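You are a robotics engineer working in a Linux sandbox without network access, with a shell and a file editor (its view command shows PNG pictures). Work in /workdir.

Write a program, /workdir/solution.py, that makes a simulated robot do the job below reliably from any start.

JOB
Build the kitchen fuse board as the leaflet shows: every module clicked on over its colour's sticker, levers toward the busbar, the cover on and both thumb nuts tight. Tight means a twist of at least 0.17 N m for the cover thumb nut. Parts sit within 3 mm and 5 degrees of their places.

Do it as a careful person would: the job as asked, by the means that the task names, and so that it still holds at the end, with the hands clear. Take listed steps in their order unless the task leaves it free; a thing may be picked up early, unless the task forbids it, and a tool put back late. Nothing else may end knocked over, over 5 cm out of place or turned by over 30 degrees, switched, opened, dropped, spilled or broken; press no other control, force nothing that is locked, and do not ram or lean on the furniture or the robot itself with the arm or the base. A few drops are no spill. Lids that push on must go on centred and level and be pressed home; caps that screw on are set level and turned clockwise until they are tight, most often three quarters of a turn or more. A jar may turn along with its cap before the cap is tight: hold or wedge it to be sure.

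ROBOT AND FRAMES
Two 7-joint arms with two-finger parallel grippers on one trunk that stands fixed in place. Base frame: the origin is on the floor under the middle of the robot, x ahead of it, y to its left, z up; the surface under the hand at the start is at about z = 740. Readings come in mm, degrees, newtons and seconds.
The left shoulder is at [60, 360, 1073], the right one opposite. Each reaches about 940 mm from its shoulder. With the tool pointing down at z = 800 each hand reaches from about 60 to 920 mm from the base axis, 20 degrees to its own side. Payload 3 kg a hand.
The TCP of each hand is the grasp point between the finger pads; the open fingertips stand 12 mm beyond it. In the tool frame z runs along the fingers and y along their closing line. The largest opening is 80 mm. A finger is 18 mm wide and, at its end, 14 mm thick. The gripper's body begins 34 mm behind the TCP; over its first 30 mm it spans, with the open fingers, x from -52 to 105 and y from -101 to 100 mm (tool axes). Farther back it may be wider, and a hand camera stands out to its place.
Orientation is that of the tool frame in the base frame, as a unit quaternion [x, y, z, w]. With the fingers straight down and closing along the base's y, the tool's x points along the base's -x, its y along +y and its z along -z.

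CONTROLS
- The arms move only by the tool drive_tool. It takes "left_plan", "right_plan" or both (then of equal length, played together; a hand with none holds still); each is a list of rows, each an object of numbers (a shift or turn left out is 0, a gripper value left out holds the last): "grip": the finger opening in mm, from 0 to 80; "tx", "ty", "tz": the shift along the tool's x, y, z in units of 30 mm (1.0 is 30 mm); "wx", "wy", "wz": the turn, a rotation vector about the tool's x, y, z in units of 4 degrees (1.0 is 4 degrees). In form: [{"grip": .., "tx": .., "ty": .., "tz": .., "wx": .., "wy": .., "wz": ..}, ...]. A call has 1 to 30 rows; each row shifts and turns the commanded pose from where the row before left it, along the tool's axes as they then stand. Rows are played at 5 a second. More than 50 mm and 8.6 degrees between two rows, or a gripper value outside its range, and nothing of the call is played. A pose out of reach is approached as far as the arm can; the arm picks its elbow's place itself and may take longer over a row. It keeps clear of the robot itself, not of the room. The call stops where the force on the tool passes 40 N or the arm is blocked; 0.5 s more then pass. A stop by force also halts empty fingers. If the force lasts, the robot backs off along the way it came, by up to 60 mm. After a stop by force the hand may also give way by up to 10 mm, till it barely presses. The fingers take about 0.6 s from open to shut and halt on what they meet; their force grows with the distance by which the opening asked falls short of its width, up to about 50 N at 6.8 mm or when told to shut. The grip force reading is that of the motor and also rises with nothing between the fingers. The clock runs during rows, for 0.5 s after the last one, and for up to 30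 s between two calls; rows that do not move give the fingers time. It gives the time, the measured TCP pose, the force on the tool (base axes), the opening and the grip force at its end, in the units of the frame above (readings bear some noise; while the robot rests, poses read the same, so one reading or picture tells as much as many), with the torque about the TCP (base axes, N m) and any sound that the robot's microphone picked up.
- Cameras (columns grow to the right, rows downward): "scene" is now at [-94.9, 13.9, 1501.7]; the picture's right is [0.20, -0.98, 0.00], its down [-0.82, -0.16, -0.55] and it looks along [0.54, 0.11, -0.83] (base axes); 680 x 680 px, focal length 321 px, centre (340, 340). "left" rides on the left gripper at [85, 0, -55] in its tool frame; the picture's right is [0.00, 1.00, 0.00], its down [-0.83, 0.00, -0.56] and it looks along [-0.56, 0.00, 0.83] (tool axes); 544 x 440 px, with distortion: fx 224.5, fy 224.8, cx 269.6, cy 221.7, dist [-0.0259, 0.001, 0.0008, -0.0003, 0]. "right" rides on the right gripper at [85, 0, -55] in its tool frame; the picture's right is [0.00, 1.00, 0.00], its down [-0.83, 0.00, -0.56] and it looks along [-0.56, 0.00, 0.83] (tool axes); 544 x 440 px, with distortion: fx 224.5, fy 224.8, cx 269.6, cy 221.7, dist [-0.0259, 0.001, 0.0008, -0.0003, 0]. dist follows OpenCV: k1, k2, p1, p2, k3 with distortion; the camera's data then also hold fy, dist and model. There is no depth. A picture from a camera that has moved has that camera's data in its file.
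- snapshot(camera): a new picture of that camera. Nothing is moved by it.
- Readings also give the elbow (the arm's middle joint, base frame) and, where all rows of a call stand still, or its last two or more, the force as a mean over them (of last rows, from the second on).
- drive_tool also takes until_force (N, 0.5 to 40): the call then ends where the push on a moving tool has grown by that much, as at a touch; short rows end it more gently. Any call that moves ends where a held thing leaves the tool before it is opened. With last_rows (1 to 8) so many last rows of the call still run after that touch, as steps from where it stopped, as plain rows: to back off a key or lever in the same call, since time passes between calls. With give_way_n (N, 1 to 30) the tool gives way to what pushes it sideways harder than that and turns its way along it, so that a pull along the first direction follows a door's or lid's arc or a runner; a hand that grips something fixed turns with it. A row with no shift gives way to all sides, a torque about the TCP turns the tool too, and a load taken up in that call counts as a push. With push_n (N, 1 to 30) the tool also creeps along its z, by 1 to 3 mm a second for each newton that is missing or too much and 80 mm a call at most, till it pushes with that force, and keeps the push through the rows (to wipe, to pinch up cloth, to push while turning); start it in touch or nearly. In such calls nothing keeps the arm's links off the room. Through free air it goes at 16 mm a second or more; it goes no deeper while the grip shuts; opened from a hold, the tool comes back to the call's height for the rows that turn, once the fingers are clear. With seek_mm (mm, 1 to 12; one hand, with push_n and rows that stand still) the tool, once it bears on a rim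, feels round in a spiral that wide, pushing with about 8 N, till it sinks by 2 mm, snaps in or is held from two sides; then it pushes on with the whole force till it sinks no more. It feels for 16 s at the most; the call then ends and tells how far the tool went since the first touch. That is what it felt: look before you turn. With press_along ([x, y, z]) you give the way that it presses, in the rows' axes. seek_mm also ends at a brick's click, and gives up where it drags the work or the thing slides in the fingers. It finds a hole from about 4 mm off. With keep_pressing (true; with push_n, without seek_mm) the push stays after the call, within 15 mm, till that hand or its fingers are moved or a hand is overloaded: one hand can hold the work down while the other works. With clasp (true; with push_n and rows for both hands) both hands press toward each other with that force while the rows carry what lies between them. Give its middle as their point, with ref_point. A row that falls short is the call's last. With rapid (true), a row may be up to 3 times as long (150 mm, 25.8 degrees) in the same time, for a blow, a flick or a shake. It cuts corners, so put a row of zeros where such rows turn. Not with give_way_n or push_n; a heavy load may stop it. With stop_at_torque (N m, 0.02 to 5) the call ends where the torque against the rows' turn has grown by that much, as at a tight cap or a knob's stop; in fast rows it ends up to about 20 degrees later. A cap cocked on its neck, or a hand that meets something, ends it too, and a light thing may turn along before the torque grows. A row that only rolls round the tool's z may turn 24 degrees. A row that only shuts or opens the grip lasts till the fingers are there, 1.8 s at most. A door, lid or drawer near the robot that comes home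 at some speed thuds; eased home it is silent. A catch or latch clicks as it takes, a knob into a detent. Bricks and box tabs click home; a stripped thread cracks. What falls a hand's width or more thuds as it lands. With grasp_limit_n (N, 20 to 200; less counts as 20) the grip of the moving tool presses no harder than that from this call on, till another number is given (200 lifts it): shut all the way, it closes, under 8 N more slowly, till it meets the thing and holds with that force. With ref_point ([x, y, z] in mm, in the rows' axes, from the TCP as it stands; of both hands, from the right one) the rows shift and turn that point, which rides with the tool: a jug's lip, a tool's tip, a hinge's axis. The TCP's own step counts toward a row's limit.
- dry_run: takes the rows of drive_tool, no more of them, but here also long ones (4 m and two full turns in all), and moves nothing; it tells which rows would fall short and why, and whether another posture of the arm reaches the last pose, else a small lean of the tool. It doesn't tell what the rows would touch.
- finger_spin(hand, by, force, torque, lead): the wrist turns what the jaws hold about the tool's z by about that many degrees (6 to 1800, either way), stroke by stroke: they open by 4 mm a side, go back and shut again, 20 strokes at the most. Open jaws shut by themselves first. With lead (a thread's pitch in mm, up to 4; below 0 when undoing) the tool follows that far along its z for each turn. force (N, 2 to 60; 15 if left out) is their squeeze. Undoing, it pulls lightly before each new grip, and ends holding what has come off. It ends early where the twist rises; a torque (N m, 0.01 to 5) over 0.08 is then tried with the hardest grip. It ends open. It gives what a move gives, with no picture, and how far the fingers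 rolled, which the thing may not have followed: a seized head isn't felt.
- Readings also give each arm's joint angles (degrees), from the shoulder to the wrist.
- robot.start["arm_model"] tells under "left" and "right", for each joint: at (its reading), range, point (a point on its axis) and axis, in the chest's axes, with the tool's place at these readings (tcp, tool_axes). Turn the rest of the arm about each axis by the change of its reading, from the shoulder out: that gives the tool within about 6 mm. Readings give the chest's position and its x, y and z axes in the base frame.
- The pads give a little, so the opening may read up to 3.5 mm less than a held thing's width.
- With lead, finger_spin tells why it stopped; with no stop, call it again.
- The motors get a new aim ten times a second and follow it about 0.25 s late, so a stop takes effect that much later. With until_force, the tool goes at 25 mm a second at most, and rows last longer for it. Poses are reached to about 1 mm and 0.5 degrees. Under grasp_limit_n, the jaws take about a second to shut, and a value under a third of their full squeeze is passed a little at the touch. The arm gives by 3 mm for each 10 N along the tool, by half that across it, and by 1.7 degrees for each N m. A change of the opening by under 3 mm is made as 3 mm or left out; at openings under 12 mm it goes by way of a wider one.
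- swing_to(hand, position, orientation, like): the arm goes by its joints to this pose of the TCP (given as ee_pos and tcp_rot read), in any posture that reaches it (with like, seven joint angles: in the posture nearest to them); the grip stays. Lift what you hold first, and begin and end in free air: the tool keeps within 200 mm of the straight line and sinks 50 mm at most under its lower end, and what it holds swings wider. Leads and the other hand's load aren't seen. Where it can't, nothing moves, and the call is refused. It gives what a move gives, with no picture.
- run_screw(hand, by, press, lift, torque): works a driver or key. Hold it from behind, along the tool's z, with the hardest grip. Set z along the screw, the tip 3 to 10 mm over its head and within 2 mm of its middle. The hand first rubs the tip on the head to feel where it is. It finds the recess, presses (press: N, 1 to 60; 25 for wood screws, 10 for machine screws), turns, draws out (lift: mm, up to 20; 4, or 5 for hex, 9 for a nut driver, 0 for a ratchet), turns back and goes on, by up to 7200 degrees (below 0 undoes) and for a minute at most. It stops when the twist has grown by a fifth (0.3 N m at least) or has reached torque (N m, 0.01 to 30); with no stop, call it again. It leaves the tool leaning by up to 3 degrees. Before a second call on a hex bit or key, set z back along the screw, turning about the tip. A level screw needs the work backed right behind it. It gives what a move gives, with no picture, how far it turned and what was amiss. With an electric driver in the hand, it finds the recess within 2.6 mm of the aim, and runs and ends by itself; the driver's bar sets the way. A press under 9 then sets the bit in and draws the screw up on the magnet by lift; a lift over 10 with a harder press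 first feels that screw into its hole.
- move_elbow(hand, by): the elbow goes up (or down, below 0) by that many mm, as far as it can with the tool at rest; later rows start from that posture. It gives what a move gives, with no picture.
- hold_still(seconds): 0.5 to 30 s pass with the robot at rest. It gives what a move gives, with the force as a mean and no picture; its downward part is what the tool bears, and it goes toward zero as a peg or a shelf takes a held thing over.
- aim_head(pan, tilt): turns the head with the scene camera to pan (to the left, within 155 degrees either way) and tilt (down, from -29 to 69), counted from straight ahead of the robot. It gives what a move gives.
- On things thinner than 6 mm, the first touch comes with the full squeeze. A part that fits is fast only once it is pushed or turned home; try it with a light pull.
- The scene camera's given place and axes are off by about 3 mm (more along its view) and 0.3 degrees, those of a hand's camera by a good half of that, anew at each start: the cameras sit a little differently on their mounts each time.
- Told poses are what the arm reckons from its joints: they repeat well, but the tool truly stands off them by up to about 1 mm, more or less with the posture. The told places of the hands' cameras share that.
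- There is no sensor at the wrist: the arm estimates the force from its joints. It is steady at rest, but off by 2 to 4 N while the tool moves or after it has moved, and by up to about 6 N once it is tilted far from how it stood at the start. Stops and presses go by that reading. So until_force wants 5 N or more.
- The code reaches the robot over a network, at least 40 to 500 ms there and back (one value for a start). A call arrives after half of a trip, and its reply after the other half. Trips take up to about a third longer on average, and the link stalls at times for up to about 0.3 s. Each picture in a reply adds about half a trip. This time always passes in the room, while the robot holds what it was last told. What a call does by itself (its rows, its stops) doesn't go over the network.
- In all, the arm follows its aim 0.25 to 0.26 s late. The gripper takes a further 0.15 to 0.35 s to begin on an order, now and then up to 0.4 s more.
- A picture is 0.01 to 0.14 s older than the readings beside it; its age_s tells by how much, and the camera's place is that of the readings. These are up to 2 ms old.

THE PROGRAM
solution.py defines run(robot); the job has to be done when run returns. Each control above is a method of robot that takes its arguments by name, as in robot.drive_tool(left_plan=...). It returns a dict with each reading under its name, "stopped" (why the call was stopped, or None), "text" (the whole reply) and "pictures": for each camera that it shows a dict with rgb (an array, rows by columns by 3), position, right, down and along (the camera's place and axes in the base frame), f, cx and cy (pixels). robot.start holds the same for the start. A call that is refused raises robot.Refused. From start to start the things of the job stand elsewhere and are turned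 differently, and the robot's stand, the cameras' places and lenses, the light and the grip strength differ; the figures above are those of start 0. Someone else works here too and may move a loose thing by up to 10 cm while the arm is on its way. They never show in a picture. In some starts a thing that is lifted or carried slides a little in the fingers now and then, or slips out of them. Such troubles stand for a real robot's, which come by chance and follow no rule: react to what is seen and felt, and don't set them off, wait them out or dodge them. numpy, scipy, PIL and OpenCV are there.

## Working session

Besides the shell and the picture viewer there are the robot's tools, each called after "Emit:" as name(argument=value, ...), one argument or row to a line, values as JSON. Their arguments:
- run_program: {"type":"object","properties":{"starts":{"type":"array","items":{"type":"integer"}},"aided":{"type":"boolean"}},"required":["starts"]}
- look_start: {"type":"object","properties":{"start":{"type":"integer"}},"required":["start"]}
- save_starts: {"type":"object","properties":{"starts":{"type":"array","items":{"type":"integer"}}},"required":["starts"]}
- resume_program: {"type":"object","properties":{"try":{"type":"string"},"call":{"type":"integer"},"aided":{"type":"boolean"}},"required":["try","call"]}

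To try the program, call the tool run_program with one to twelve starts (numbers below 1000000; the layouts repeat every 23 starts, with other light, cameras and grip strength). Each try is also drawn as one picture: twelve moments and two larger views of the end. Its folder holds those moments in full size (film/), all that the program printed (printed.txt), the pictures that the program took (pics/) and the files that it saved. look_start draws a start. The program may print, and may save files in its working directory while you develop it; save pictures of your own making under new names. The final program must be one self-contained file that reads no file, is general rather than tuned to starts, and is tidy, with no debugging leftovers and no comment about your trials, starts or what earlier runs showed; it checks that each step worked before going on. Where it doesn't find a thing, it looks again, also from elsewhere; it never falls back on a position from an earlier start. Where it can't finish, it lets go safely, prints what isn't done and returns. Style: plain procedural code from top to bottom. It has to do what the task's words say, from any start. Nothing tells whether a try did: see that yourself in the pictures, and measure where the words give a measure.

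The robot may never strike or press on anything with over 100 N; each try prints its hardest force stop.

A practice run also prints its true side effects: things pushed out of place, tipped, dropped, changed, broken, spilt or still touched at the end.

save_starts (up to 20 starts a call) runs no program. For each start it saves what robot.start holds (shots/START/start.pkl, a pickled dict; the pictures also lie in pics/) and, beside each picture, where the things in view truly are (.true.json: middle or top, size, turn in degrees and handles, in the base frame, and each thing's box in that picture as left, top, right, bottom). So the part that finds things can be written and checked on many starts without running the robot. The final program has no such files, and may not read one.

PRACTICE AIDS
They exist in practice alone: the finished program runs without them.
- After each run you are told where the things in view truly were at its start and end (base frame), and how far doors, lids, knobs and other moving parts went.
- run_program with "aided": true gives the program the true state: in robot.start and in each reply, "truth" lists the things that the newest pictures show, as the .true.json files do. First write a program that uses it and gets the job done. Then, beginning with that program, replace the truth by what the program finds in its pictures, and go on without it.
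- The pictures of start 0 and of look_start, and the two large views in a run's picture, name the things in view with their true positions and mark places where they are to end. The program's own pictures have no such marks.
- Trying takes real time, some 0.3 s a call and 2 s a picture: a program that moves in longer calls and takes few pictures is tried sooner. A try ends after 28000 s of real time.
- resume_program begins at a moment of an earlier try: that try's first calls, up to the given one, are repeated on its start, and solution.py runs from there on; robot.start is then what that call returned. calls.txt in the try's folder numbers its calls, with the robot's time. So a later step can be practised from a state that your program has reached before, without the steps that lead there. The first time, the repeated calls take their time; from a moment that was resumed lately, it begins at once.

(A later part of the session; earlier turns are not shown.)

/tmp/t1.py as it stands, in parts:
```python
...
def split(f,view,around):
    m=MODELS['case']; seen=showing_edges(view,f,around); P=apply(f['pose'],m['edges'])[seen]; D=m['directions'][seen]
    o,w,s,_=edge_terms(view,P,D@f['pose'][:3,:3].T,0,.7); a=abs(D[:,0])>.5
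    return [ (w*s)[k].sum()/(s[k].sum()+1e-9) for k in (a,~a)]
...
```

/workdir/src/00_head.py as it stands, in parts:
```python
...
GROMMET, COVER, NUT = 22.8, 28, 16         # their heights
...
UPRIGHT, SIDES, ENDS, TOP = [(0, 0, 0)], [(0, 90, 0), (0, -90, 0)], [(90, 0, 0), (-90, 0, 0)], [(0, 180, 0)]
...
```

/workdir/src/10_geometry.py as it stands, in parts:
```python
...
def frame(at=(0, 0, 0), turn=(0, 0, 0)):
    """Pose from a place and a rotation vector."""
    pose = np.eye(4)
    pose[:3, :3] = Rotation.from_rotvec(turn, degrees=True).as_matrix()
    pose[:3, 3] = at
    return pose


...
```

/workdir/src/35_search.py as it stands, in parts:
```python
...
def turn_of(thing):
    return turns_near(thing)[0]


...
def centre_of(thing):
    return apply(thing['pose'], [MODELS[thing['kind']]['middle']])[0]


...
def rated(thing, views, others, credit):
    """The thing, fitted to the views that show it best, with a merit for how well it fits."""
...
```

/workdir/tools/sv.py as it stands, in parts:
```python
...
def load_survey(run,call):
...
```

```bash
cd /workdir; cat src/80_handle.py; sed -n 255,330p src/85_insert.py; cat src/40_arm.py
```

```text
# ---------------------------------------------------------------- taking, carrying and setting down

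def seen_again(thing, view, doubt):
    """Finds the thing within doubt (mm) of its place and notes its pose; gives that as the view shows it, or None if it is gone or turned round."""
    around, shifts = nearby(centre_of(thing), others_than(thing), 200), np.arange(-doubt, doubt + 0.1)
    starts = likely_poses(thing, view, around, np.eye(3), (shifts, shifts, [0], [0], [0], shifts[::2]), 2)
    if not starts:
        return thing['pose']
    poses, tilt = [thing['pose'], *starts, starts[0] @ flat(0, 0, 0, 180)], 0.1 if rests_flat(thing) else 0.7
    fits = [fit(dict(thing, pose=pose), [view], np.array([2, 2, 0.5, tilt, tilt, 4]), around) for pose in poses]
    merits = [fitted['sharpness'] * (0.2 + 0.8 * colour_match(fitted, [view], around)) for fitted in fits]
    best = np.argmax(np.multiply(merits, (1.1, 1, 1, 0.8)))
    log_fit('seen', view, thing, fits[best], around, merits)  #dev
    if merits[best] < 0.1:
        return None
    thing['pose'] = level(fits[best]) if rests_flat(thing) else fits[best]['pose']
    return fits[best]['pose'] if best < 3 else None


def take(thing, option):
    """Looks at the thing from close by and grips it; True if it is in the hand."""
    hand = option['hand']
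    use(hand)
    set_grip(hand, option['gap'])
    if not travel(hand, raised(thing['pose'] @ option['grasp'], 90)) or seen_again(thing, look(hand), 8) is None:
        return False
    seen = seen_again(thing, look(hand), 2) if move(hand, raised(thing['pose'] @ option['grasp'], 28)) else None
    goal = None if seen is None else seen @ option['grasp']
    if goal is not None and settle(hand, raised(goal, 22), 1) and lower(hand, goal, 0, 9) < 1.5 and settle(hand, goal):
        set_grip(hand, 0)
        x, _, z = (np.linalg.inv(goal) @ tool_now(hand))[:3, 3]
        note('gripped', opening(hand), 'of', option['width'], 'off', (np.linalg.inv(goal) @ tool_now(hand))[:3, 3])  #dev
        if -3.5 - option.get('play', 0) < opening(hand) - option['width'] < 2 + option.get('play', 0) / 2:
            grasp = option['grasp'] @ frame((x, 0, z))
            JOB['load'] = dict(thing, pose=tool_now(hand) @ np.linalg.inv(grasp), grasp=grasp, width=option['width'], opening=opening(hand))
            return True
        set_grip(hand, option['gap'])
    move(hand, raised(tool_now(hand), 60))
    return False


def held():
    """The load where the hand has it now."""
    return dict(JOB['load'], pose=tool_now(JOB['hand']) @ np.linalg.inv(JOB['load']['grasp']))


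def see_load(view, refine):
    """Finds the load between the fingers. Unless it is to be refined, its pose is changed only after a slide."""
    load, axes = JOB['load'], view['tool'][:3, :3]
    start = dict(load, pose=view['tool'] @ np.linalg.inv(load['grasp']))
    around, small = nearby(centre_of(start), standing(), 100), load['kind'] in ('grommet', 'nut')
    if showing_edges(view, start, around).sum() < 0.6 * showing_edges(view, start, []).sum():
        return
    freedom = np.array([1.5, 0.4, 1.5, 2 if load['kind'] == 'cover' else 0.3, 0.3 if small else 0.6, 0.3])
    spans = (np.arange(-9, 9.1), [0], np.arange(-3, 15.1), [0], [0] if small else np.arange(-10, 10.1, 2), [0])
    tries = [(start['pose'], freedom * [0.7, 1, 0.7, 1, 0.3, 0.5]), *((pose, freedom) for pose in likely_poses(start, view, around, axes, spans, 3))]
    fits = [fit(dict(start, pose=pose), [view], free, around, blurs=(1.5, 1, 1, 0.7, 0.7), axes=axes) for pose, free in tries]
    merits = [fitted['sharpness'] * min(fitted['samples'], fits[0]['samples']) for fitted in fits]
    best = np.argmax(merits * np.r_[1.15 if refine else 1.4, np.ones(len(fits) - 1)])
    log_fit('load', view, start, fits[best], around, [fitted['sharpness'] for fitted in fits])  #dev
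    if refine or best:
        load['grasp'] = np.linalg.inv(fits[best]['pose']) @ view['tool']


def let_go(gap):
    """Opens the fingers and notes where the load is left."""
    for thing in JOB['things']:
        if thing['number'] == JOB['load']['number']:
            thing['pose'] = level(held())
            JOB['left last'] = dict(thing)
    set_grip(JOB['hand'], gap)
    JOB['load'] = None


def set_down(place, gap):
    """Stands the load at that pose on the table; True if it got there."""
    hand = JOB['hand']
    if not travel(hand, raised(place @ JOB['load']['grasp'], 30)) or load_gone():
        return False
    see_load(look(hand), True)
    goal = place @ JOB['load']['grasp']
    move(hand, raised(goal, 12))
    lower(hand, goal, -4)
    note('set down at %.1f' % (tool_now(hand) - goal)[2, 3], 'over table %.1f %.1f' % (over_table(tool_now(hand), finger_boxes(opening(hand))), over_table(tool_now(hand), body_boxes())))  #dev
    if load_gone():
        return False
    let_go(gap)
    move(hand, raised(tool_now(hand), 40))
    return True


def put_back(gap):
    """Empties the hand: what it still holds goes back where it came from, or else to an open place."""
    hand, load = JOB['hand'], JOB['load']
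    spots = free_spots(obstacles(standing()), MODELS[load['kind']]['radius'])[:4]
    set_grip(hand, 0)
    note('put back', opening(hand))  #dev
    for x, y in [centre_of(load)[:2], *(spot[:2] for spot in spots)]:
        load['opening'] = opening(hand)
        if load['opening'] < 2.5 or set_down(frame((*((x, y) - centre_of(load)[:2]), 0)) @ load['pose'], gap):
            break
    else:
        lower(hand, raised(tool_now(hand), JOB['table'] - tool_now(hand)[2, 3]), 12)
    if JOB['load']:
        let_go(gap)
    move(hand, raised(tool_now(hand), 40))
            return True
        note('FAILED')  #dev
        move(JOB['hand'], raised(tool_now(JOB['hand']), HOVER))
    return False


def insert(thing, seat):
    """Puts the load into its seat, lets go, makes it fast and checks it; gives the outcome as carry_out does."""
    hand, kind, load, JOB['sounds'] = JOB['hand'], thing['kind'], JOB['load'], ''
    entered, middle = bring_in(seat), centre_of(held())
    if not entered and not (kind == 'cover' and load_gone() and np.linalg.norm((middle - centre_of(JOB['case']))[:2]) < 20):
        return 'failed'
    let_go(load['width'] + RELEASE * {'nut': 2, 'cover': 3}.get(kind, 1))
    outcome = screw_on(np.append(middle[:2], (JOB['case as seen'] @ seat)[2, 3] + NUT + 3), load['width']) if kind == 'nut' else 'seated'
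    move(hand, raised(tool_now(hand), 45))
    if outcome != 'seated':
        return outcome
    if kind == 'cover' and not press_cover(thing, seat, yaw_pitch(load['grasp'])[0].round(-1)):
        return 'failed'
    if kind == 'grommet':
        height = poke(hand, apply(seat, [(0, 0, GROMMET)])[0], 30)
        set_grip(hand, 40)
        if height > 1.7:  # only its grooved end lets it all the way down
            thing['pose'] = JOB['case']['pose'] @ raised(seat, GROMMET + height) @ frame(turn=TOP[0])
            return 'moved'
    if on_rail(kind) and not press_neighbours(seat):
        return 'stuck'
    loose = kind in ('grommet', 'busbar')
    if not seen_in_place(thing, seat, not loose):
        return 'moved' if loose else 'stuck'
    JOB['things'] = others_than(thing)
    add_to_case(kind, seat)
    return 'seated'

# ---------------------------------------------------------------- arm kinematics

def forward(hand, joints):
    """Tool poses, joint axes and joint places for an array of joint readings."""
    model = JOB['arms'][hand]
    pose = np.tile(JOB['chest'], (len(joints), 1, 1))
    axes, places = [], []
    for k in range(7):
        axis, point = np.array(model['axis'][k]), np.array(model['point'][k])
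        axes.append(pose[:, :3, :3] @ axis)
        places.append(pose[:, :3, :3] @ point + pose[:, :3, 3])
        step = np.tile(np.eye(4), (len(joints), 1, 1))
        turn = np.outer(joints[:, k] - model['at'][k], axis / np.linalg.norm(axis))
        step[:, :3, :3] = Rotation.from_rotvec(turn, degrees=True).as_matrix()
        step[:, :3, 3] = point - step[:, :3, :3] @ point
        pose = pose @ step
    tool = np.eye(4)
    tool[:3, :3], tool[:3, 3] = np.array(model['tool_axes']).T, model['tcp']
    return pose @ tool, np.stack(axes, 1), np.stack(places, 1)


def bearing(hand, tool):
    offset = tool[..., :2, 3] - [SHOULDER[0], SIDE[hand] * SHOULDER[1]]
    return np.degrees(np.arctan2(offset[..., 1], offset[..., 0]))


def stretch(hand, tool):
    """How far from its shoulder the wrist has to be for the tool to have that pose."""
    offset = np.multiply(SHOULDER, (1, SIDE[hand], 1)) - tool[..., :3, 3] + 207 * tool[..., :3, 2]
    along = (offset * tool[..., :3, 2]).sum(-1)
    return np.hypot(along, np.sqrt((offset ** 2).sum(-1) - along ** 2) - 88)


def inverse(hand, tools):
    """Elbow-up joint angles for an array of tool poses, and how easy each is (degrees to spare, below 0: out of reach)."""
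    low, high = np.array(JOB['arms'][hand]['range']).T
    low, high = np.maximum(low, EASY_LOW), np.minimum(high, EASY_HIGH)
    azimuth, yaw = bearing(hand, tools), yaw_pitch(tools)[0]
    joints = np.tile([0.0, 25, 0, 105, 0, 50, 0], (len(tools), 1))
    joints[:, 0] = -SIDE[hand] * azimuth
    middle = (low[6] + high[6]) / 2
    joints[:, 6] = middle + wrap(SIDE[hand] * (yaw - azimuth) - middle)
    for _ in range(25):
        pose, axes, places = forward(hand, joints)
        miss = np.c_[(tools[:, :3, 3] - pose[:, :3, 3]) / 300,
                     np.radians(rotation_vector(tools[:, :3, :3] @ np.swapaxes(pose[:, :3, :3], 1, 2)))]
        jacobian = np.concatenate([np.cross(axes, pose[:, None, :3, 3] - places) / 300, axes], 2)
        jacobian[:, 2] = 0
        normal = np.swapaxes(jacobian, 1, 2) @ jacobian + 0.002 * np.eye(6)
        step = np.degrees(jacobian @ np.linalg.solve(normal, miss[..., None]))[..., 0]
        joints = np.clip(joints + step * np.minimum(1, 20 / (abs(step).max(1, keepdims=True) + 1e-9)), low, high)
    spare = np.minimum(joints - low, high - joints).min(1)
    return joints, np.where(np.linalg.norm(miss, axis=1) < 0.005, spare, -1.0)


# ---------------------------------------------------------------- moving

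def call(control, **arguments):
    try:
        JOB['reply'] = getattr(JOB['robot'], control)(**arguments)
    except JOB['robot'].Refused as refusal:
        JOB['reply'] = dict(JOB['reply'], stopped='refused', text=str(refusal))
    JOB['sounds'] += ''.join(line for line in JOB['reply']['text'].splitlines() if line.startswith('heard'))
    log_call(control, arguments)  #dev


def heard(sound):
    return JOB['sounds'].count(sound)


def tool_now(hand):
    pose = frame(JOB['reply'][hand + '_ee_pos'])
    pose[:3, :3] = Rotation.from_quat(JOB['reply'][hand + '_tcp_rot']).as_matrix()
    return pose


def joints_now(hand):
    return np.array(JOB['reply'][hand + '_joint angles'])


def opening(hand):
    return JOB['reply'][hand + '_opening']


def force_now(hand):
    return np.array(JOB['reply'][hand + '_contact_force'])


def rows_through(poses):
    rows = []
    for here, there in zip(poses, poses[1:]):
        step = np.linalg.inv(here) @ there
        values = np.r_[step[:3, 3] / 30, rotation_vector(step) / 4]
        rows.append(dict(zip(('tx', 'ty', 'tz', 'wx', 'wy', 'wz'), map(float, values))))
    return rows


def line(start, end, step=45.0, roll=None):
    """Poses along a straight line; roll is the turn about the vertical, where it is not the shortest."""
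    if roll is None:
        roll = wrap(yaw_pitch(end)[0] - yaw_pitch(start)[0])
    rest = rotation_vector(np.linalg.inv(flat(0, 0, 0, roll) @ start) @ end)
    shift = end[:3, 3] - start[:3, 3]
    count = int(max(1, np.ceil(np.linalg.norm(shift) / step), np.ceil(np.hypot(roll, np.linalg.norm(rest)) / 8.0)))
    poses = []
    for share in np.linspace(0, 1, count + 1):
        pose = flat(0, 0, 0, roll * share) @ start @ frame(turn=rest * share)
        pose[:3, 3] = start[:3, 3] + shift * share
        poses.append(pose)
    return poses


def drive(hand, poses, grip=None, **options):
    """Plays a path; True if it ran to its end."""
    rows = rows_through(poses)
    if grip is not None:
        rows[0]['grip'] = float(grip)
    for first in range(0, len(rows), 30):
        call('drive_tool', **{hand + '_plan': rows[first:first + 30]}, **options)
        if JOB['reply']['stopped'] or 'out of reach' in JOB['reply']['text']:
            return False
    return True


def move(hand, goal, step=45.0, **options):
    return drive(hand, line(tool_now(hand), goal, step), **options)


def set_grip(hand, width, **options):
    call('drive_tool', **{hand + '_plan': [{'grip': float(width)}]}, **options)


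def settle(hand, goal, within=0.7):
    """Aims at the goal again until the tool stands there."""
    for _ in range(4):
        if not move(hand, goal):
            return False
        if np.linalg.norm(tool_now(hand)[:3, 3] - goal[:3, 3]) < within:
            break
    return True


def lower(hand, goal, least, touch=6):
    """Lets the tool down to the least height over the goal, or until it bears; gives the height it got to."""
    rest, aim = force_now(hand)[2], tool_now(hand)[2, 3] - goal[2, 3]
    while aim > least and force_now(hand)[2] < rest + touch:
        step = max(4, 0.6 * (aim - least))
        aim = max(least, aim - step)
        if not move(hand, raised(goal, aim), step=min(5, step / 2), until_force=touch):
            break
    return tool_now(hand)[2, 3] - goal[2, 3]


def press(hand, most):
    """Pushes straight down, giving way sideways, until something snaps in or the force is reached; eases off and gives the lowest z."""
    start, shift, snaps = tool_now(hand)[:3, 3], np.zeros(3), heard('snap')
    inward = -flat(0, 0, 0, bearing(hand, tool_now(hand)))[:2, 0]
    for _ in range(20):
        push, end = force_now(hand), tool_now(hand)[:3, 3]
        note('     push', push, 'z %.1f' % (end[2] - start[2]))  #dev
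        if push[2] > most or heard('snap') > snaps:
            break
        depth = np.clip((most - push[2]) / 2.5, 0.8, 2.5)
        step = np.append(0.2 * depth * inward * (push[2] > 3) + np.clip(0.08 * push[:2], -1, 1), -depth)
        if not move(hand, frame(step) @ tool_now(hand)):
            return end[2]
        shift += step
    for share in (0.4, 0.3, 0.3):
        if force_now(hand)[2] > 4:
            move(hand, frame(share * (end - start - shift)) @ tool_now(hand))
    return end[2]


def swing(hand, goal, joints, straight):
    """Swings to the goal. Where the arm finds no way, it is led there in a straight line or along its joints' way."""
    quaternion = Rotation.from_matrix(goal[:3, :3]).as_quat()
    call('swing_to', hand=hand, position=goal[:3, 3].tolist(), orientation=quaternion.tolist(), like=joints.tolist())
    if JOB['reply']['stopped'] != 'refused':
        return not JOB['reply']['stopped']
    count = int(abs(joints - joints_now(hand)) @ [0.4, 0.4, 0.4, 0.3, 0.15, 0.15, 0.15]) + 2
    by_joints = forward(hand, np.linspace(joints_now(hand), joints, count))[0]
    note('swing refused', joints_now(hand), joints, count, straight)  #dev
    return drive(hand, line_to(hand, goal) if straight else by_joints) and move(hand, goal)


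def line_to(hand, goal):
    """Poses along a straight line to the goal, turning the way that keeps the wrist within its range."""
    start, joints = tool_now(hand), inverse(hand, goal[None])[0][0]
    expected = SIDE[hand] * (joints[6] - joints_now(hand)[6]) + bearing(hand, goal) - bearing(hand, start)
    return line(start, goal, roll=expected + wrap(yaw_pitch(goal)[0] - yaw_pitch(start)[0] - expected))


def move_both(goals):
    rows = {hand: rows_through(line_to(hand, goal)) for hand, goal in goals.items()}
    count = max(map(len, rows.values())) + 1
    rows = {hand: part + [{}] * (count - len(part)) for hand, part in rows.items()}
    for first in range(0, count, 30):
        call('drive_tool', **{hand + '_plan': part[first:first + 30] for hand, part in rows.items()})
```

```bash
cd /workdir; cat src/50_obstacles.py; sed -n 1,80p src/00_head.py; cat tools/drops.py | head -40
```

```text
# ---------------------------------------------------------------- what stands in the way

def footprint(thing, low, step):
    outline = (apply(thing['pose'], MODELS[thing['kind']]['edges'])[:, :2] - low) / step
    return cv2.convexHull(np.round(outline).astype(np.int32))


def top_of(thing):
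    return apply(thing['pose'], MODELS[thing['kind']]['edges'])[:, 2].max() - JOB['table']


def behind_foot(points):
    """How far the points of the leaflet's footprint lie behind its foot, the long side toward the middle of the table."""
    turns = np.radians(np.arange(360))
    ways = np.c_[np.cos(turns), np.sin(turns)]
    depths = points @ ways[ways @ (points.mean(0) - [550, 0]) > 0].T
    depths -= depths.min(0)
    return depths[:, depths.mean(0).argmin()]


def strangers(views, things, over_table):
    """Top points of all else that stands on the table: what no view sees past, apart from the known things."""
    step, low = 2 * CELL, np.array(AREA[0])
    over_table = over_table[::2, ::2]
    floors = []
    for view in views:
        floor = np.where(memberships(view)[..., 0] > 110, 1, 0).astype(np.uint8)
        floor = np.where(cv2.erode(floor, np.ones((2, 2), np.uint8)) > 0, 255, 0).astype(np.uint8)
        for thing in sorted(things, key=top_of):
            pixels, depth = project(view, apply(thing['pose'], corners(grown(MODELS[thing['kind']]['boxes'], 2))))
            if depth.min() > 30:
                shape = np.zeros_like(floor)
                for box in pixels.reshape(-1, 8, 2):
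                    cv2.fillConvexPoly(shape, cv2.convexHull(box.astype(np.int32)), int(255 - top_of(thing)))
                floor = np.maximum(floor, shape)
        floors.append(floor * (open_pixels(view) > 0))
    heights = np.full(over_table.shape, TALLEST, np.float32)
    for height in range(TALLEST - 10, -1, -10):
        votes = sum((plane_picture(view, floor, low, heights.shape[::-1], step, height) >= max(255 - height, 150)).astype(int)
                    for view, floor in zip(views, floors))
        heights[votes >= 2] = height
    known = np.zeros(heights.shape, np.uint8)
    for thing in sorted(things, key=top_of):
        cv2.fillConvexPoly(known, footprint(thing, low, step), int(top_of(thing)) + 20)
    heights[(heights <= cv2.dilate(known, np.ones((9, 9), np.uint8))) | (cv2.erode(over_table, np.ones((5, 5), np.uint8)) == 0)] = 0
    heights = cv2.dilate(cv2.morphologyEx(heights, cv2.MORPH_OPEN, np.ones((3, 3), np.uint8)), np.ones((2, 2), np.uint8))
    rows, columns = np.nonzero(heights)
    points = np.c_[low[0] + columns * step, low[1] + rows * step, heights[rows, columns]]
    labels = cv2.connectedComponents((heights > 0).astype(np.uint8))[1][rows, columns]
    leaflet = labels == np.bincount(labels, points[:, 2], 1).argmax()
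    if leaflet.sum() * step ** 2 > 40000:
        points[leaflet, 2] = np.minimum(points[leaflet, 2], 20 + LEAFLET_SLOPE * behind_foot(points[leaflet, :2]))
    return points + [0, 0, JOB['table']]


def top_points(thing):
    model = MODELS[thing['kind']]
    return apply(thing['pose'], np.concatenate([model['edges'], model['faces'][model['normals'] @ thing['pose'][2, :3] > 0.5]]))


def others_than(*things):
    return [other for other in JOB['things'] if all(other['number'] != thing['number'] for thing in things)]


def obstacles(things):
    """Points that stand for columns down to the table."""
    return np.concatenate([JOB['strangers'], *map(top_points, things)])


def clearance(pose, boxes, points, most=MARGINS[0]):
    """By how much the boxes, let down from above to that pose, miss the points."""
    extent = apply(pose, corners(grown(boxes, most)))
    low, high = extent.min(0), extent.max(0)
    points = points[(points[:, 2] > low[2]) & (points[:, 0] > low[0]) & (points[:, 0] < high[0])]
    local = apply(np.linalg.inv(pose), points[(points[:, 1] > low[1]) & (points[:, 1] < high[1])])
    for margin in MARGINS:
        if margin <= most:
            local = local[crosses(local, -pose[2, :3], grown(boxes, margin), 1000)]
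            if not len(local):
                return margin
    return 0


def hand_clearance(tool, gap, points):
    body = clearance(tool, body_boxes(), points)
    return min(body, clearance(tool, finger_boxes(gap), points)) if body > 0.6 else 0


def arm_clearance(hand, joints, points):
    """By how much wrist and forearm, as a chain of balls, miss the table and the points."""
    tool, axes, places = (part[0] for part in forward(hand, joints[None]))
    elbow, wrist = places[3], places[5]
    balls = [(tool[:3, 3] - 200 * tool[:3, 2], 58), (wrist + 70 * axes[5], 58), (wrist - 70 * axes[5], 58), (wrist, 62)]
    balls += [(wrist + share * (elbow - wrist), 85) for share in (0.3, 0.55, 0.8, 1.0)]
    least = np.inf
    for centre, radius in balls:
        near = points[points[:, 2] > centre[2] - radius - 30] - centre
        near[:, 2] = np.minimum(near[:, 2], 0)
        least = min(least, centre[2] - JOB['table'] - radius, np.linalg.norm(near, axis=1).min(initial=np.inf) - radius + JOB['leeway'])
    return least


def free_spots(points, radius):
    """Open places on the table, the roomiest first."""
    low = np.array(AREA[0])
    free = JOB['over table'].copy()
    cells = np.round((points[:, :2] - low) / CELL).astype(int)
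    cells = cells[((cells >= 0) & (cells < free.shape[::-1])).all(1)]
    inland = cv2.distanceTransform(np.pad(free, 1), cv2.DIST_L2, 5)[1:-1, 1:-1] * CELL
    free[:] = 1
    free[cells[:, 1], cells[:, 0]] = 0
    room = np.minimum(cv2.distanceTransform(free, cv2.DIST_L2, 5) * CELL, 130) * (inland > radius + 25)
    rows, columns = np.indices(room.shape)
    x, y = low[0] + columns * CELL, low[1] + rows * CELL
    worth = np.where((room > radius + 12) & (x < 820), room - 0.15 * np.hypot(x - 480, y) + 100, 0)
    spots = []
    while len(spots) < 12 and worth.max() > 0:
        best = np.unravel_index(worth.argmax(), worth.shape)
        spots.append((x[best], y[best], room[best]))
        worth[np.hypot(x - x[best], y - y[best]) < 60] = 0
    return spots
"""Builds the kitchen fuse board in the leaflet's order."""
from functools import lru_cache

import cv2
import numpy as np
from scipy.spatial.transform import Rotation

JOB = {}                                   # all that is known during one run
MODELS = {}
GRASPS = {}
SIDE = {'left': 1, 'right': -1}
SHOULDER = (60.0, 360.0, 1073.0)
STRETCH = 717                              # the farthest that a wrist gets from its shoulder
EASY_LOW = np.array([-150, -90, -150, 30, -150, -25, -209.0])
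EASY_HIGH = np.array([150, 95, 150, 168, 150, 170, 119.0])
CAMERA_AT, CAMERA_LEAN = (85.2, 0.0, -55.4), -34.2
COLOURS = ('table', 'white', 'grey', 'dark', 'red', 'yellow', 'orange', 'pink', 'purple', 'blue', 'green')

# Places in the case: x along the rail from the red end, y from the busbar toward the notches.
RAIL = (('red', -81, 2), ('yellow', -45, 2), ('dark', -18, 1), ('purple', 0, 1), ('blue', 18, 1), ('orange', 36, 1),
        ('pink', 54, 1), ('green', 72, 1), ('white', 90, 1))
SOCKETS = {'earth bar': (-45.0, 57.8), 'neutral bar': (45.0, 57.8)}
BUSBAR = (10.0, -53.0)
CASE = (125, 80)                           # half its length and width
GROMMET, COVER, NUT = 22.8, 28, 16         # their heights
MODULE_TOP = 72                            # over the table, once on the rail
STUDS = ((-104.0, 56.0), (104.0, -56.0))

FINGERTIP = 12                             # beyond the TCP
BODY_ROW = 380                             # below this row of its picture the hand hides the view
FINGER_EDGES = (((9.05, 1.5, 9.53), (9.05, 13.2, 9.53)), ((9.05, 9.15, 8), (9.05, 9.15, -4.1)),
                ((9.05, 14.21, 8), (9.05, 14.21, -4.1)), ((7.5, 8.02, -5.63), (-5, 8.02, -5.63)),
                ((-8.07, 1.5, -5.63), (-8.07, 6.1, -5.63)), ((9.05, 3, -5.63), (9.05, 8.1, -5.63)),
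                ((9.05, 17.02, -8), (10, 24, -20)))

# Log colour ratios (red over green, blue over green) of the paints, against white.
HUES = {'red': (1.1, -0.05), 'yellow': (0.22, -1.1), 'orange': (0.7, -0.55), 'pink': (0.62, 0.3), 'purple': (0.55, 1.0),
        'blue': (-0.5, 0.8), 'green': (-0.8, -0.62)}
WARMTH = (0.72, -0.69)                     # the way in which sunlight shifts them
CELL, LAYER, LAYERS = 2.5, 4.0, 22         # the grid in which things are searched
UPRIGHT, SIDES, ENDS, TOP = [(0, 0, 0)], [(0, 90, 0), (0, -90, 0)], [(90, 0, 0), (-90, 0, 0)], [(0, 180, 0)]
ON_TEETH = (-69.5, 0, 0)                   # the busbar's teeth prop it up on that side
LEANS = (0.2, 0.37, 0.53, 0.68, 0.84)      # how far over a thing may have fallen before a neighbour caught it
TWO_WAY = ('grommet', 'end stop', 'white module', 'earth bar', 'neutral bar')   # the same when turned end for end
SEARCH_ORDER = (('case', 'cover'),
                ('busbar', 'earth bar', 'neutral bar', *(colour + ' module' for colour in HUES)),
                ('dark module', 'white module', 'end stop'), ('nut', 'grommet'))
LEAST_MERIT, SURE_MERIT = 0.035, 0.11
AREA = (120, -600), (1080, 600)            # the part of the room that is searched
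FARTHEST = 950                             # no hand gets at a thing that is farther ahead
TALLEST = 300                              # nothing on the table is taken to be higher
LEAFLET_SLOPE = 1.8                        # the leaflet leans back, which the views from above cannot tell
MARGINS = (12, 7, 4, 2.5, 1.5, 0.6)        # the steps in which clearance is measured
SPARE, SKIM = 2.3, 1.0                     # the fingertips' least height over the table: as a rule, and for what lies low
UPRIGHT_PITCHES = (0, 7, -7, 15, -15, 27, -27, 37, -37, 48, -45, 58)
LYING_PITCHES = (0, 8, -8, 16, -16, 25, -25, -30, -35, 38, 50, 55)
LET_GO = {'grommet': 8, 'cover': 31}       # how far above its seat the fingers may have to leave a thing
RELEASE = 4                                # by how much they open there

# Where the left hand stands for each survey picture (x, y, yaw, pitch); the right hand stands 400 mm to its right.
SURVEY = ((330, 300, 0, 20), (330, 100, 0, 20), (500, 100, 0, 34), (500, 300, 0, 34), (620, 300, 180, 34), (620, 100, 180, 34),
          (800, 100, 180, 34), (800, 300, 180, 34))
SURVEY_HEIGHT = 1050
PARK = (380, 460, 1330)
# How far above its seat a thing begins to enter it.
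ENTRY = {'grommet': 23, 'busbar': 11, 'earth bar': 8, 'neutral bar': 8, 'cover': 29, 'nut': 14}
HOVER = 85                                 # from this height over its seat a thing is lined up
GAP = 1.2                                  # by so much more it keeps off its neighbour on the rail until it snaps on
PRESS = 45                                 # N
TWIST = 0.45                               # N m as the arm reckons it, which leaves well over the 0.17 asked for
exec(open('/workdir/tools/env.py').read())
KIND['cover thumb nut']='nut'
def load_drop(f):
    D=pickle.load(open(f,'rb')); JOB.update(D['state']); g=glob.glob('/workdir/runs/036_start%s/state00*.pkl'%f.split('start')[1][:2]); JOB['fixtures']=pickle.load(open(g[0],'rb'))['strangers'] if g else D['state']['strangers']
    build_model('case',kind_blocks()['case'])
    for k,seats in steps()[:len(steps())-len(JOB['to do'])]: add_to_case(k,seats[0])
    for v in D['views']: v['image']=cv2.imdecode(v['image'],1)
    D['name']=f.split('start')[1].replace('/drop','_')[:-4]
    c=[t for t in D['truth'] if KIND.get(t['name'])==D['lost']['kind'] or D['lost']['kind'].endswith(' bar') and D['lost']['kind'] in t['name']]
    D['true']=min(c,key=lambda t:np.linalg.norm(centre_of(D['lost'])[:2]-t['centre'][:2])) if c else None
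    return D
def crop(view,point,size=200,mm=170):
    uv,d=project(view,np.array([point])); half=mm/2*view['focal']/d[0]; s=size/2/half
    return cv2.warpAffine((255*(view['image']/255)**.8).astype(np.uint8),np.array([[s,0,-s*(uv[0,0]-half)],[0,s,-s*(uv[0,1]-half)]]),(size,size),flags=cv2.INTER_CUBIC),lambda P:(project(view,P)[0]-uv[0]+half)*s
FILES=sorted(glob.glob('/workdir/runs/036*/drop*.pkl'))
```

View /workdir/runs/043_start102/film.png

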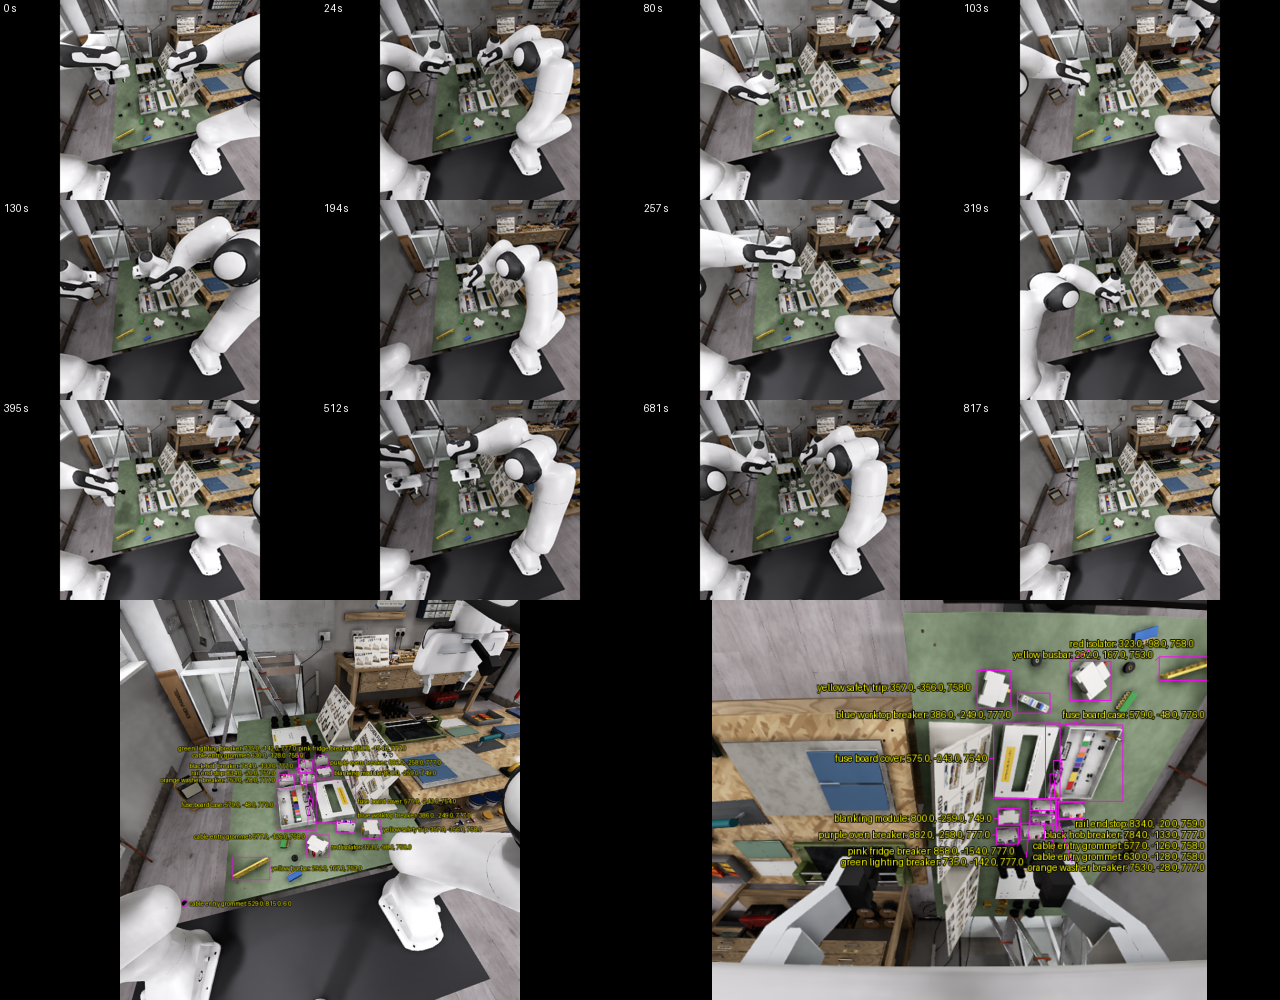

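```bash
cd /workdir; cat tools/env.py | head -30; cat tools/fb.py | head -60; sed -n 45,60p src/20_models.py; sed -n 55,100p src/30_vision.py
```

```text
import glob,pickle,json,time,sys
import os; os.environ['OFFLINE']='1'
exec(''.join(open(f).read() for f in sorted(glob.glob('/workdir/src/*.py'))+['/workdir/exp/dev.py']))
np.set_printoptions(precision=2, suppress=True, linewidth=200)
for _k,_b in kind_blocks().items(): build_model(_k,_b)
M0=frame(CAMERA_AT,(0,CAMERA_LEAN,0))@frame(turn=(0,0,90)); JOB['mounts']={h:M0 for h in SIDE}; JOB['missed']=[]
def tile(ims,cols):
    H=max(i.shape[0] for i in ims);W=max(i.shape[1] for i in ims)
    M=np.zeros(((len(ims)+cols-1)//cols*H,cols*W,3),np.uint8)
    for k,i in enumerate(ims): M[k//cols*H:k//cols*H+i.shape[0],k%cols*W:k%cols*W+i.shape[1]]=i
    return M
def save(f,im): cv2.imwrite(f,np.ascontiguousarray(im[:,:,::-1]))
def draw(view,things,others=(),size=None,scale=2,gamma=.7,pad=10):
    U=[]
    for t in things:
        P=apply(t['pose'],MODELS[t['kind']]['edges']); U.append(project(view,P[in_sight(view,P,[*things,*others])])[0])
    uv=np.concatenate(U) if U else np.zeros((0,2))
    if size and len(uv): lo=uv.min(0)-pad; hi=uv.max(0)+pad; s=size/(hi-lo).max()
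    else: lo=np.zeros(2); hi=np.array([544,390.]); s=size/544 if size else scale
    im=cv2.warpAffine((255*(view['image']/255)**gamma).astype(np.uint8),np.array([[s,0,-s*lo[0]],[0,s,-s*lo[1]]]),tuple(((hi-lo)*s).astype(int)),flags=cv2.INTER_CUBIC)
    for k,u in enumerate(U):
        for q in (u-lo)*s: cv2.circle(im,(int(q[0]*16),int(q[1]*16)),10,((255,0,0),(0,255,255),(255,0,255))[k%3],-1,cv2.LINE_AA,4)
    return im
def survey_views(folder):
    P=pickle.load(open(folder+'/survey.pkl','rb'))
    JOB['mounts']={h:M0 for h in SIDE}
    mk=lambda p:make_view(p,p['hand'],p['tcp'],p['gap'])
    C={h:np.array([calibrate(mk(p)) for p in P if p['hand']==h]) for h in SIDE}
    JOB['mounts']={h:frame(np.median(C[h],0))@M0 for h in SIDE}
    return [mk(p) for p in P],C
# fb.py PART SEED SET "dict(...)" : fallen benchmark with the variant in exp2/fallen.py
import sys; ARGS=sys.argv[1:]; sys.argv=['x']
exec(open('/workdir/tools/tf3.py').read())
_s=open('/workdir/tools/sv.py').read().split('\n'); exec('\n'.join(l for l in _s if not l.startswith('exec(')))
X=eval(ARGS[3]) if len(ARGS)>3 else {}
exec(open(X.get('src','/dev/null')).read()); note=lambda *a:0
def cases():
    for f in FILES:
        yield f.split('start')[1].replace('/drop','_')[:-4],('A',f)
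    for run,c,k,p in pickle.load(open('view/bench.pkl','rb')): yield run[1:3]+run[-2:]+'_%d'%c,('B',run,c,k,p)
def load(c):
    if c[0]=='A':
        D=setup(c[1])
        return D and (D['lost']['kind'],D['lost'],D['views'],D['views'],JOB['things'],D['thing'])
    _,run,call,k,p=c; S=load_survey(run,call); d=S['before']['doubted']; t={'kind':k,'pose':p}
    same=[x for x in S['things'] if x['kind']==k]; drop=min(same,key=lambda x:np.linalg.norm(centre_of(x)-centre_of(t))) if same else None
    JOB['things']=[x for x in S['things'] if x is not drop]
    return k,dict(S['before'].get('left last',d),kind=k),S['views'][16:],S['views'],JOB['things'],t
NEAR='24_0072 24_0117 24_0183 24_0481 25_0278 26_0480 26_0738 27_0542 27_0589 27_0674 28_0808 29_0976 30_1078 31_1168 32_0634 32_0726 32_0769 33_0713 33_0758 33_0802 33_0846 34_0860 34_0901 35_1152 3836_1291 3836_1364 3837_444 3838_394 3839_503 3841_1727 3847_1338 3841_779 3841_1160 3844_889 4082_1152 4082_1225'.split()
C=[c for c in cases() if (c[0] in NEAR if ARGS[2]=='in' else c[0] not in NEAR if ARGS[2]=='out' else any(a in c[0] for a in ARGS[2].split(',')))]
ok=n=0; t0=time.time(); bad=[]; gaps=[]
for i,(name,c) in enumerate(C):
    if ARGS[0]!='x' and i%2!=int(ARGS[0]): continue
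    L=load(c)
    if not L: continue
    kind,near,close,views,others,true=L
    for seed in eval(ARGS[1]+','):
        JOB['surveys']=seed; JOB['missed']=[]; n+=1
        R=[r for r in (rated(r,views,others,1.15) for r in fallen(near,close,others)) if not overlaps(r,others)]
        if not R: bad.append(name+' none'); continue
        r=max(R,key=lambda r:r['merit']); e=miss(r,true); ok+=e<4
        wrong=[x['merit'] for x in R if np.linalg.norm(centre_of(x)-centre_of(true))>25]
        if e<4: gaps.append((round(float(r['merit']),2),round(float(max(wrong,default=0)),2)))
        else: bad.append('%s %s s%.2f m%.2f d%.0f e%.0f'%(name,kind[:5],r['match']/2,r['merit'],np.linalg.norm(centre_of(r)-centre_of(true)),e))
print(X,ok,'of',n,'%.0fs each;'%((time.time()-t0)/n),'; '.join(bad),sorted(gaps,key=lambda g:g[0]-g[1])[:4])
            *(block(2, about(y, 2), (31, 32.8), 'grey') for y in range(-20, 21, 8))]


def kind_blocks():
    kinds = {colour + ' module': module_blocks(colour, units) for colour, _, units in RAIL}
    kinds['case'] = case_blocks()
    kinds['cover'] = [block(125, (23, 80), (0, 28)), block(125, (-80, -23), (0, 28)), block((99.6, 125), 23, (0, 28)),
                      block((-125, -99.6), 23, (0, 28)), block(62, (38, 66), (28, 28.3), 'yellow')]
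    kinds['grommet'] = [block(5.8, 11.5, (3, GROMMET), 'dark'), *(block(about(x, 1.8), 14.7, (0, GROMMET), 'dark') for x in (4, -4))]
    kinds['busbar'] = [block(69.9, 3.65, (0, 27), 'yellow')]
    kinds['busbar'] += [block(about(x, 2.4), (3.65, 12.25), (22.8, 24), 'orange') for x in range(-64, 63, 18)]
    kinds['earth bar'], kinds['neutral bar'] = bar_blocks('green'), bar_blocks('blue')
    kinds['end stop'] = [block(4.5, 24, (6, 38), 'grey')] + [block(4.5, span, (0, 6), 'grey') for span in ((18, 24), (-24, -18))]
    kinds['nut'] = [block(x, y, (0, 16), 'dark') for x, y in ((11, 4.6), (8.4, 8.4), (4.6, 11))]
    kinds['nut'] += [block(x, y, (16, 16.3), 'yellow') for x, y in ((3, (2.8, 4.6)), (3, (-4.6, -2.8)), ((2.8, 4.6), 3), ((-4.6, -2.8), 3))]
    return kinds
        local = apply(inward, points)
        rays = apply(inward, [eye]) - local
        near = np.flatnonzero(seen & crosses(local, rays, bounds(boxes)))
        seen[near] = ~crosses(local[near], rays[near], boxes)
    return seen


def showing_edges(view, thing, others):
    """The edges that a picture can show: of black things only the outline."""
    model = MODELS[thing['kind']]
    seen = in_sight(view, apply(thing['pose'], model['edges']), [thing, *others])
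    if thing['kind'] in ('grommet', 'nut'):
        eye = apply(np.linalg.inv(thing['pose']), [view['camera'][:3, 3]])
        brass = (thing['kind'] == 'nut') & (np.hypot(*model['edges'][:, :2].T) < 6)
        seen &= brass | ~crosses(model['edges'], model['edges'] - eye, grown(model['boxes'], -0.4))
    return seen


def edge_terms(view, points, directions, centre, blur):
    """Offsets of the picture's edges, their weights, and how the model's edges move with a shift or a turn about centre."""
    pixels, depth = project(view, points)
    along = project(view, points + 0.1 * directions)[0] - pixels
    length = np.linalg.norm(along, axis=1, keepdims=True) + 1e-9
    normals = along[:, ::-1] * [1, -1] / length
    offsets, weights = edge_offsets(view, pixels, normals, blur)
    gradient = np.c_[normals * view['focal'], -((pixels - view['centre']) * normals).sum(1)] / depth[:, None] @ view['camera'][:3, :3].T
    return offsets, weights, np.minimum(1, length[:, 0] * 15), np.c_[gradient, np.radians(np.cross(points - centre, gradient))]


def fit(thing, views, freedom, others=(), blurs=(3, 2, 1.5, 1, 0.7, 0.7), axes=np.eye(3)):
    """The thing with its pose drawn onto the edges in the views. freedom: expected shifts and turns, along and about axes."""
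    model, pose = MODELS[thing['kind']], thing['pose']
    centre = apply(pose, [model['middle']])[0]
    basis = np.kron(np.eye(2), axes) * freedom
    change, normal, sharpness = np.zeros(6), np.eye(6), 0.0
    for count, blur in enumerate(blurs):
        points, directions = apply(pose, model['edges']), model['directions'] @ pose[:3, :3].T
        if count % 3 == 0:
            sights = [showing_edges(view, dict(thing, pose=pose), others) for view in views]
        normal, pull, found, sought = np.eye(6), -change, 0.0, 1e-9
        for view, seen in zip(views, sights):
            if seen.sum() > 4:
                offsets, weights, shares, rates = edge_terms(view, points[seen], directions[seen], centre, blur)
                found, sought = found + weights @ shares, sought + shares.sum()
                rates = rates @ basis
                weighted = rates.T * weights * shares / max(blur, 0.7) ** 2
```

```bash
cd /workdir; export OMP_NUM_THREADS=1; python tools/sv.py 043_start102:89:grommet; grep -o "grommet \[[^;]*" runs/0[34]*/log.txt | grep "(0, 180\|(90\|(-90\|(0, 90\|(0, -90\|ASKEW" | awk -F: '{print}' | cut -c1-140 | uniq | head -50
```

```text
043_start102:89:grommet grommet [658.  58. 752.] in case [ -75. -108.   12.] [ 0. -0. -1.] merit 0.37 True 24
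runs/036_start24/log.txt:grommet [ 975 -115] ASKEW [-0.92, 0.04, 0.39] 0.16
runs/036_start24/log.txt:grommet [973 -44] ASKEW [-0.27, 0.12, 0.95] 0.13
runs/036_start24/log.txt:grommet [973 -37] ASKEW [-0.31, -0.02, 0.95] 0.13
runs/036_start24/log.txt:grommet [ 971 -118] ASKEW [-0.21, 0.05, 0.98] 0.11
runs/036_start24/log.txt:grommet [ 975 -118] ASKEW [-0.93, -0.02, 0.36] 0.15
runs/036_start24/log.txt:grommet [974 -38] ASKEW [-0.3, -0.02, 0.95] 0.14
runs/036_start24/log.txt:grommet [961 111] (90, 0, 0) 0.10
runs/036_start24/log.txt:grommet [ 976 -114] ASKEW [-0.94, 0.02, 0.35] 0.16
runs/036_start24/log.txt:grommet [976 -40] ASKEW [-0.91, 0.01, 0.41] 0.15
runs/036_start24/log.txt:grommet [961 112] (90, 0, 0) 0.10
runs/038_start36/log.txt:grommet [642 132] ASKEW [-0.86, -0.0, -0.52] 0.73
runs/038_start36/log.txt:grommet [643 132] ASKEW [-0.85, 0.0, -0.52] 0.66
runs/038_start36/log.txt:grommet [643 132] ASKEW [-0.86, -0.01, -0.51] 0.69
runs/038_start36/log.txt:grommet [643 132] ASKEW [-0.86, -0.01, -0.51] 0.71
runs/038_start36/log.txt:grommet [642 132] ASKEW [-0.86, -0.0, -0.51] 0.67
runs/038_start37/log.txt:grommet [420  59] ASKEW [-1.0, -0.03, -0.09] 0.43
runs/038_start38/log.txt:grommet [438 128] (0, 90, 0) 0.48
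runs/038_start46/log.txt:grommet [610 374] (90, 0, 0) 0.37
runs/038_start46/log.txt:grommet [254  50] (0, 90, 0) 0.50
runs/038_start46/log.txt:grommet [610 374] (90, 0, 0) 0.38
runs/038_start46/log.txt:grommet [254  51] (0, 90, 0) 0.48
runs/038_start46/log.txt:grommet [543  48] ASKEW [-0.07, -0.01, -1.0] 0.49
runs/038_start46/log.txt:grommet [542  48] ASKEW [-0.04, 0.01, -1.0] 0.45
runs/038_start46/log.txt:grommet [542  48] ASKEW [-0.03, 0.03, -1.0] 0.44
runs/038_start46/log.txt:grommet [540  47] ASKEW [-0.01, 0.03, -1.0] 0.51
runs/038_start46/log.txt:grommet [540  48] ASKEW [-0.02, 0.02, -1.0] 0.50
runs/038_start46/log.txt:grommet [611 372] (0, 180, 0) 0.46
runs/038_start46/log.txt:grommet [540  47] ASKEW [-0.04, 0.01, -1.0] 0.47
runs/043_start102/log.txt:grommet [658  58] (0, 180, 0) 0.37
runs/043_start102/log.txt:grommet [ 975 -188] ASKEW [-0.9, -0.0, 0.44] 0.15
runs/043_start102/log.txt:grommet [ 950 -105] ASKEW [0.2, -0.89, 0.4] 0.12
runs/043_start102/log.txt:grommet [948 -19] ASKEW [-0.01, -1.0, -0.03] 0.14
runs/043_start102/log.txt:grommet [ 949 -112] ASKEW [-0.05, -0.86, -0.5] 0.18
runs/043_start102/log.txt:grommet [948 -20] ASKEW [-0.15, -0.8, -0.58] 0.15
```

View /workdir/view/a.png

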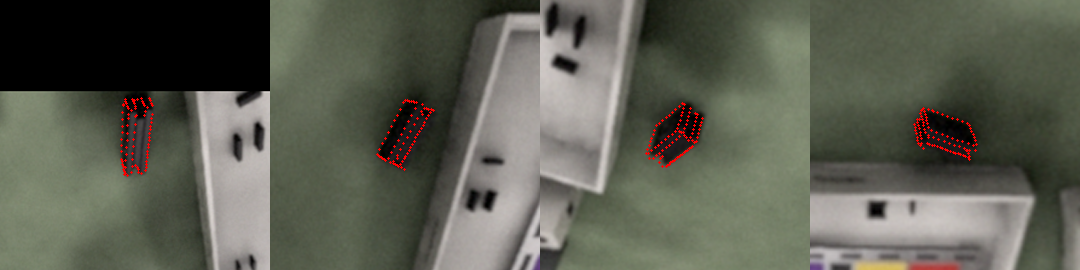

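```bash
cd /workdir; export OMP_NUM_THREADS=1; cat > tools/gflip.py <<'EOF'
# gflip.py RUN:CALL ... : merit of each flat-resting grommet of a saved survey as found and turned upside down
import sys; ARGS=sys.argv[1:]; sys.argv=['x']
exec(open('/workdir/tools/sv.py').read())
for a in ARGS:
    run,call=a.split(':'); S=load_survey(run,int(call))
    for t in S['things']:
        if t['kind']!='grommet' or turn_of(t) not in UPRIGHT+TOP: continue
        others=[o for o in S['things'] if o is not t]
        out=[]
        for turn in UPRIGHT+TOP:
            pose=t['pose'] if turn==turn_of(t) else t['pose']@frame((0,0,GROMMET),TOP[0])
            r=rated(dict(t,pose=pose),S['views'],others,1.15); out.append('%s merit %.3f sharp %.3f col %.2f'%(turn,r['merit'],r['sharpness'],r['colour']))
        print(a,centre_of(t).round(),turn_of(t),'fallen' in t,len(S['views']),out)
EOF
grep -l "fallen grommet" runs/*/log.txt | while read f; do r=$(basename $(dirname $f)); grep "fallen grommet" $f | sed "s/^\[\([0-9]*\) .*/$r:\1/" | head -2; done | tr '\n' ' '
```

```text
038_start36:103 038_start36:257 038_start37:100 038_start38:208 038_start41:89 038_start44:89 038_start44:268 038_start46:215 038_start46:291 043_start102:89 043_start102:296 043_start103:141 043_start106:91 
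```

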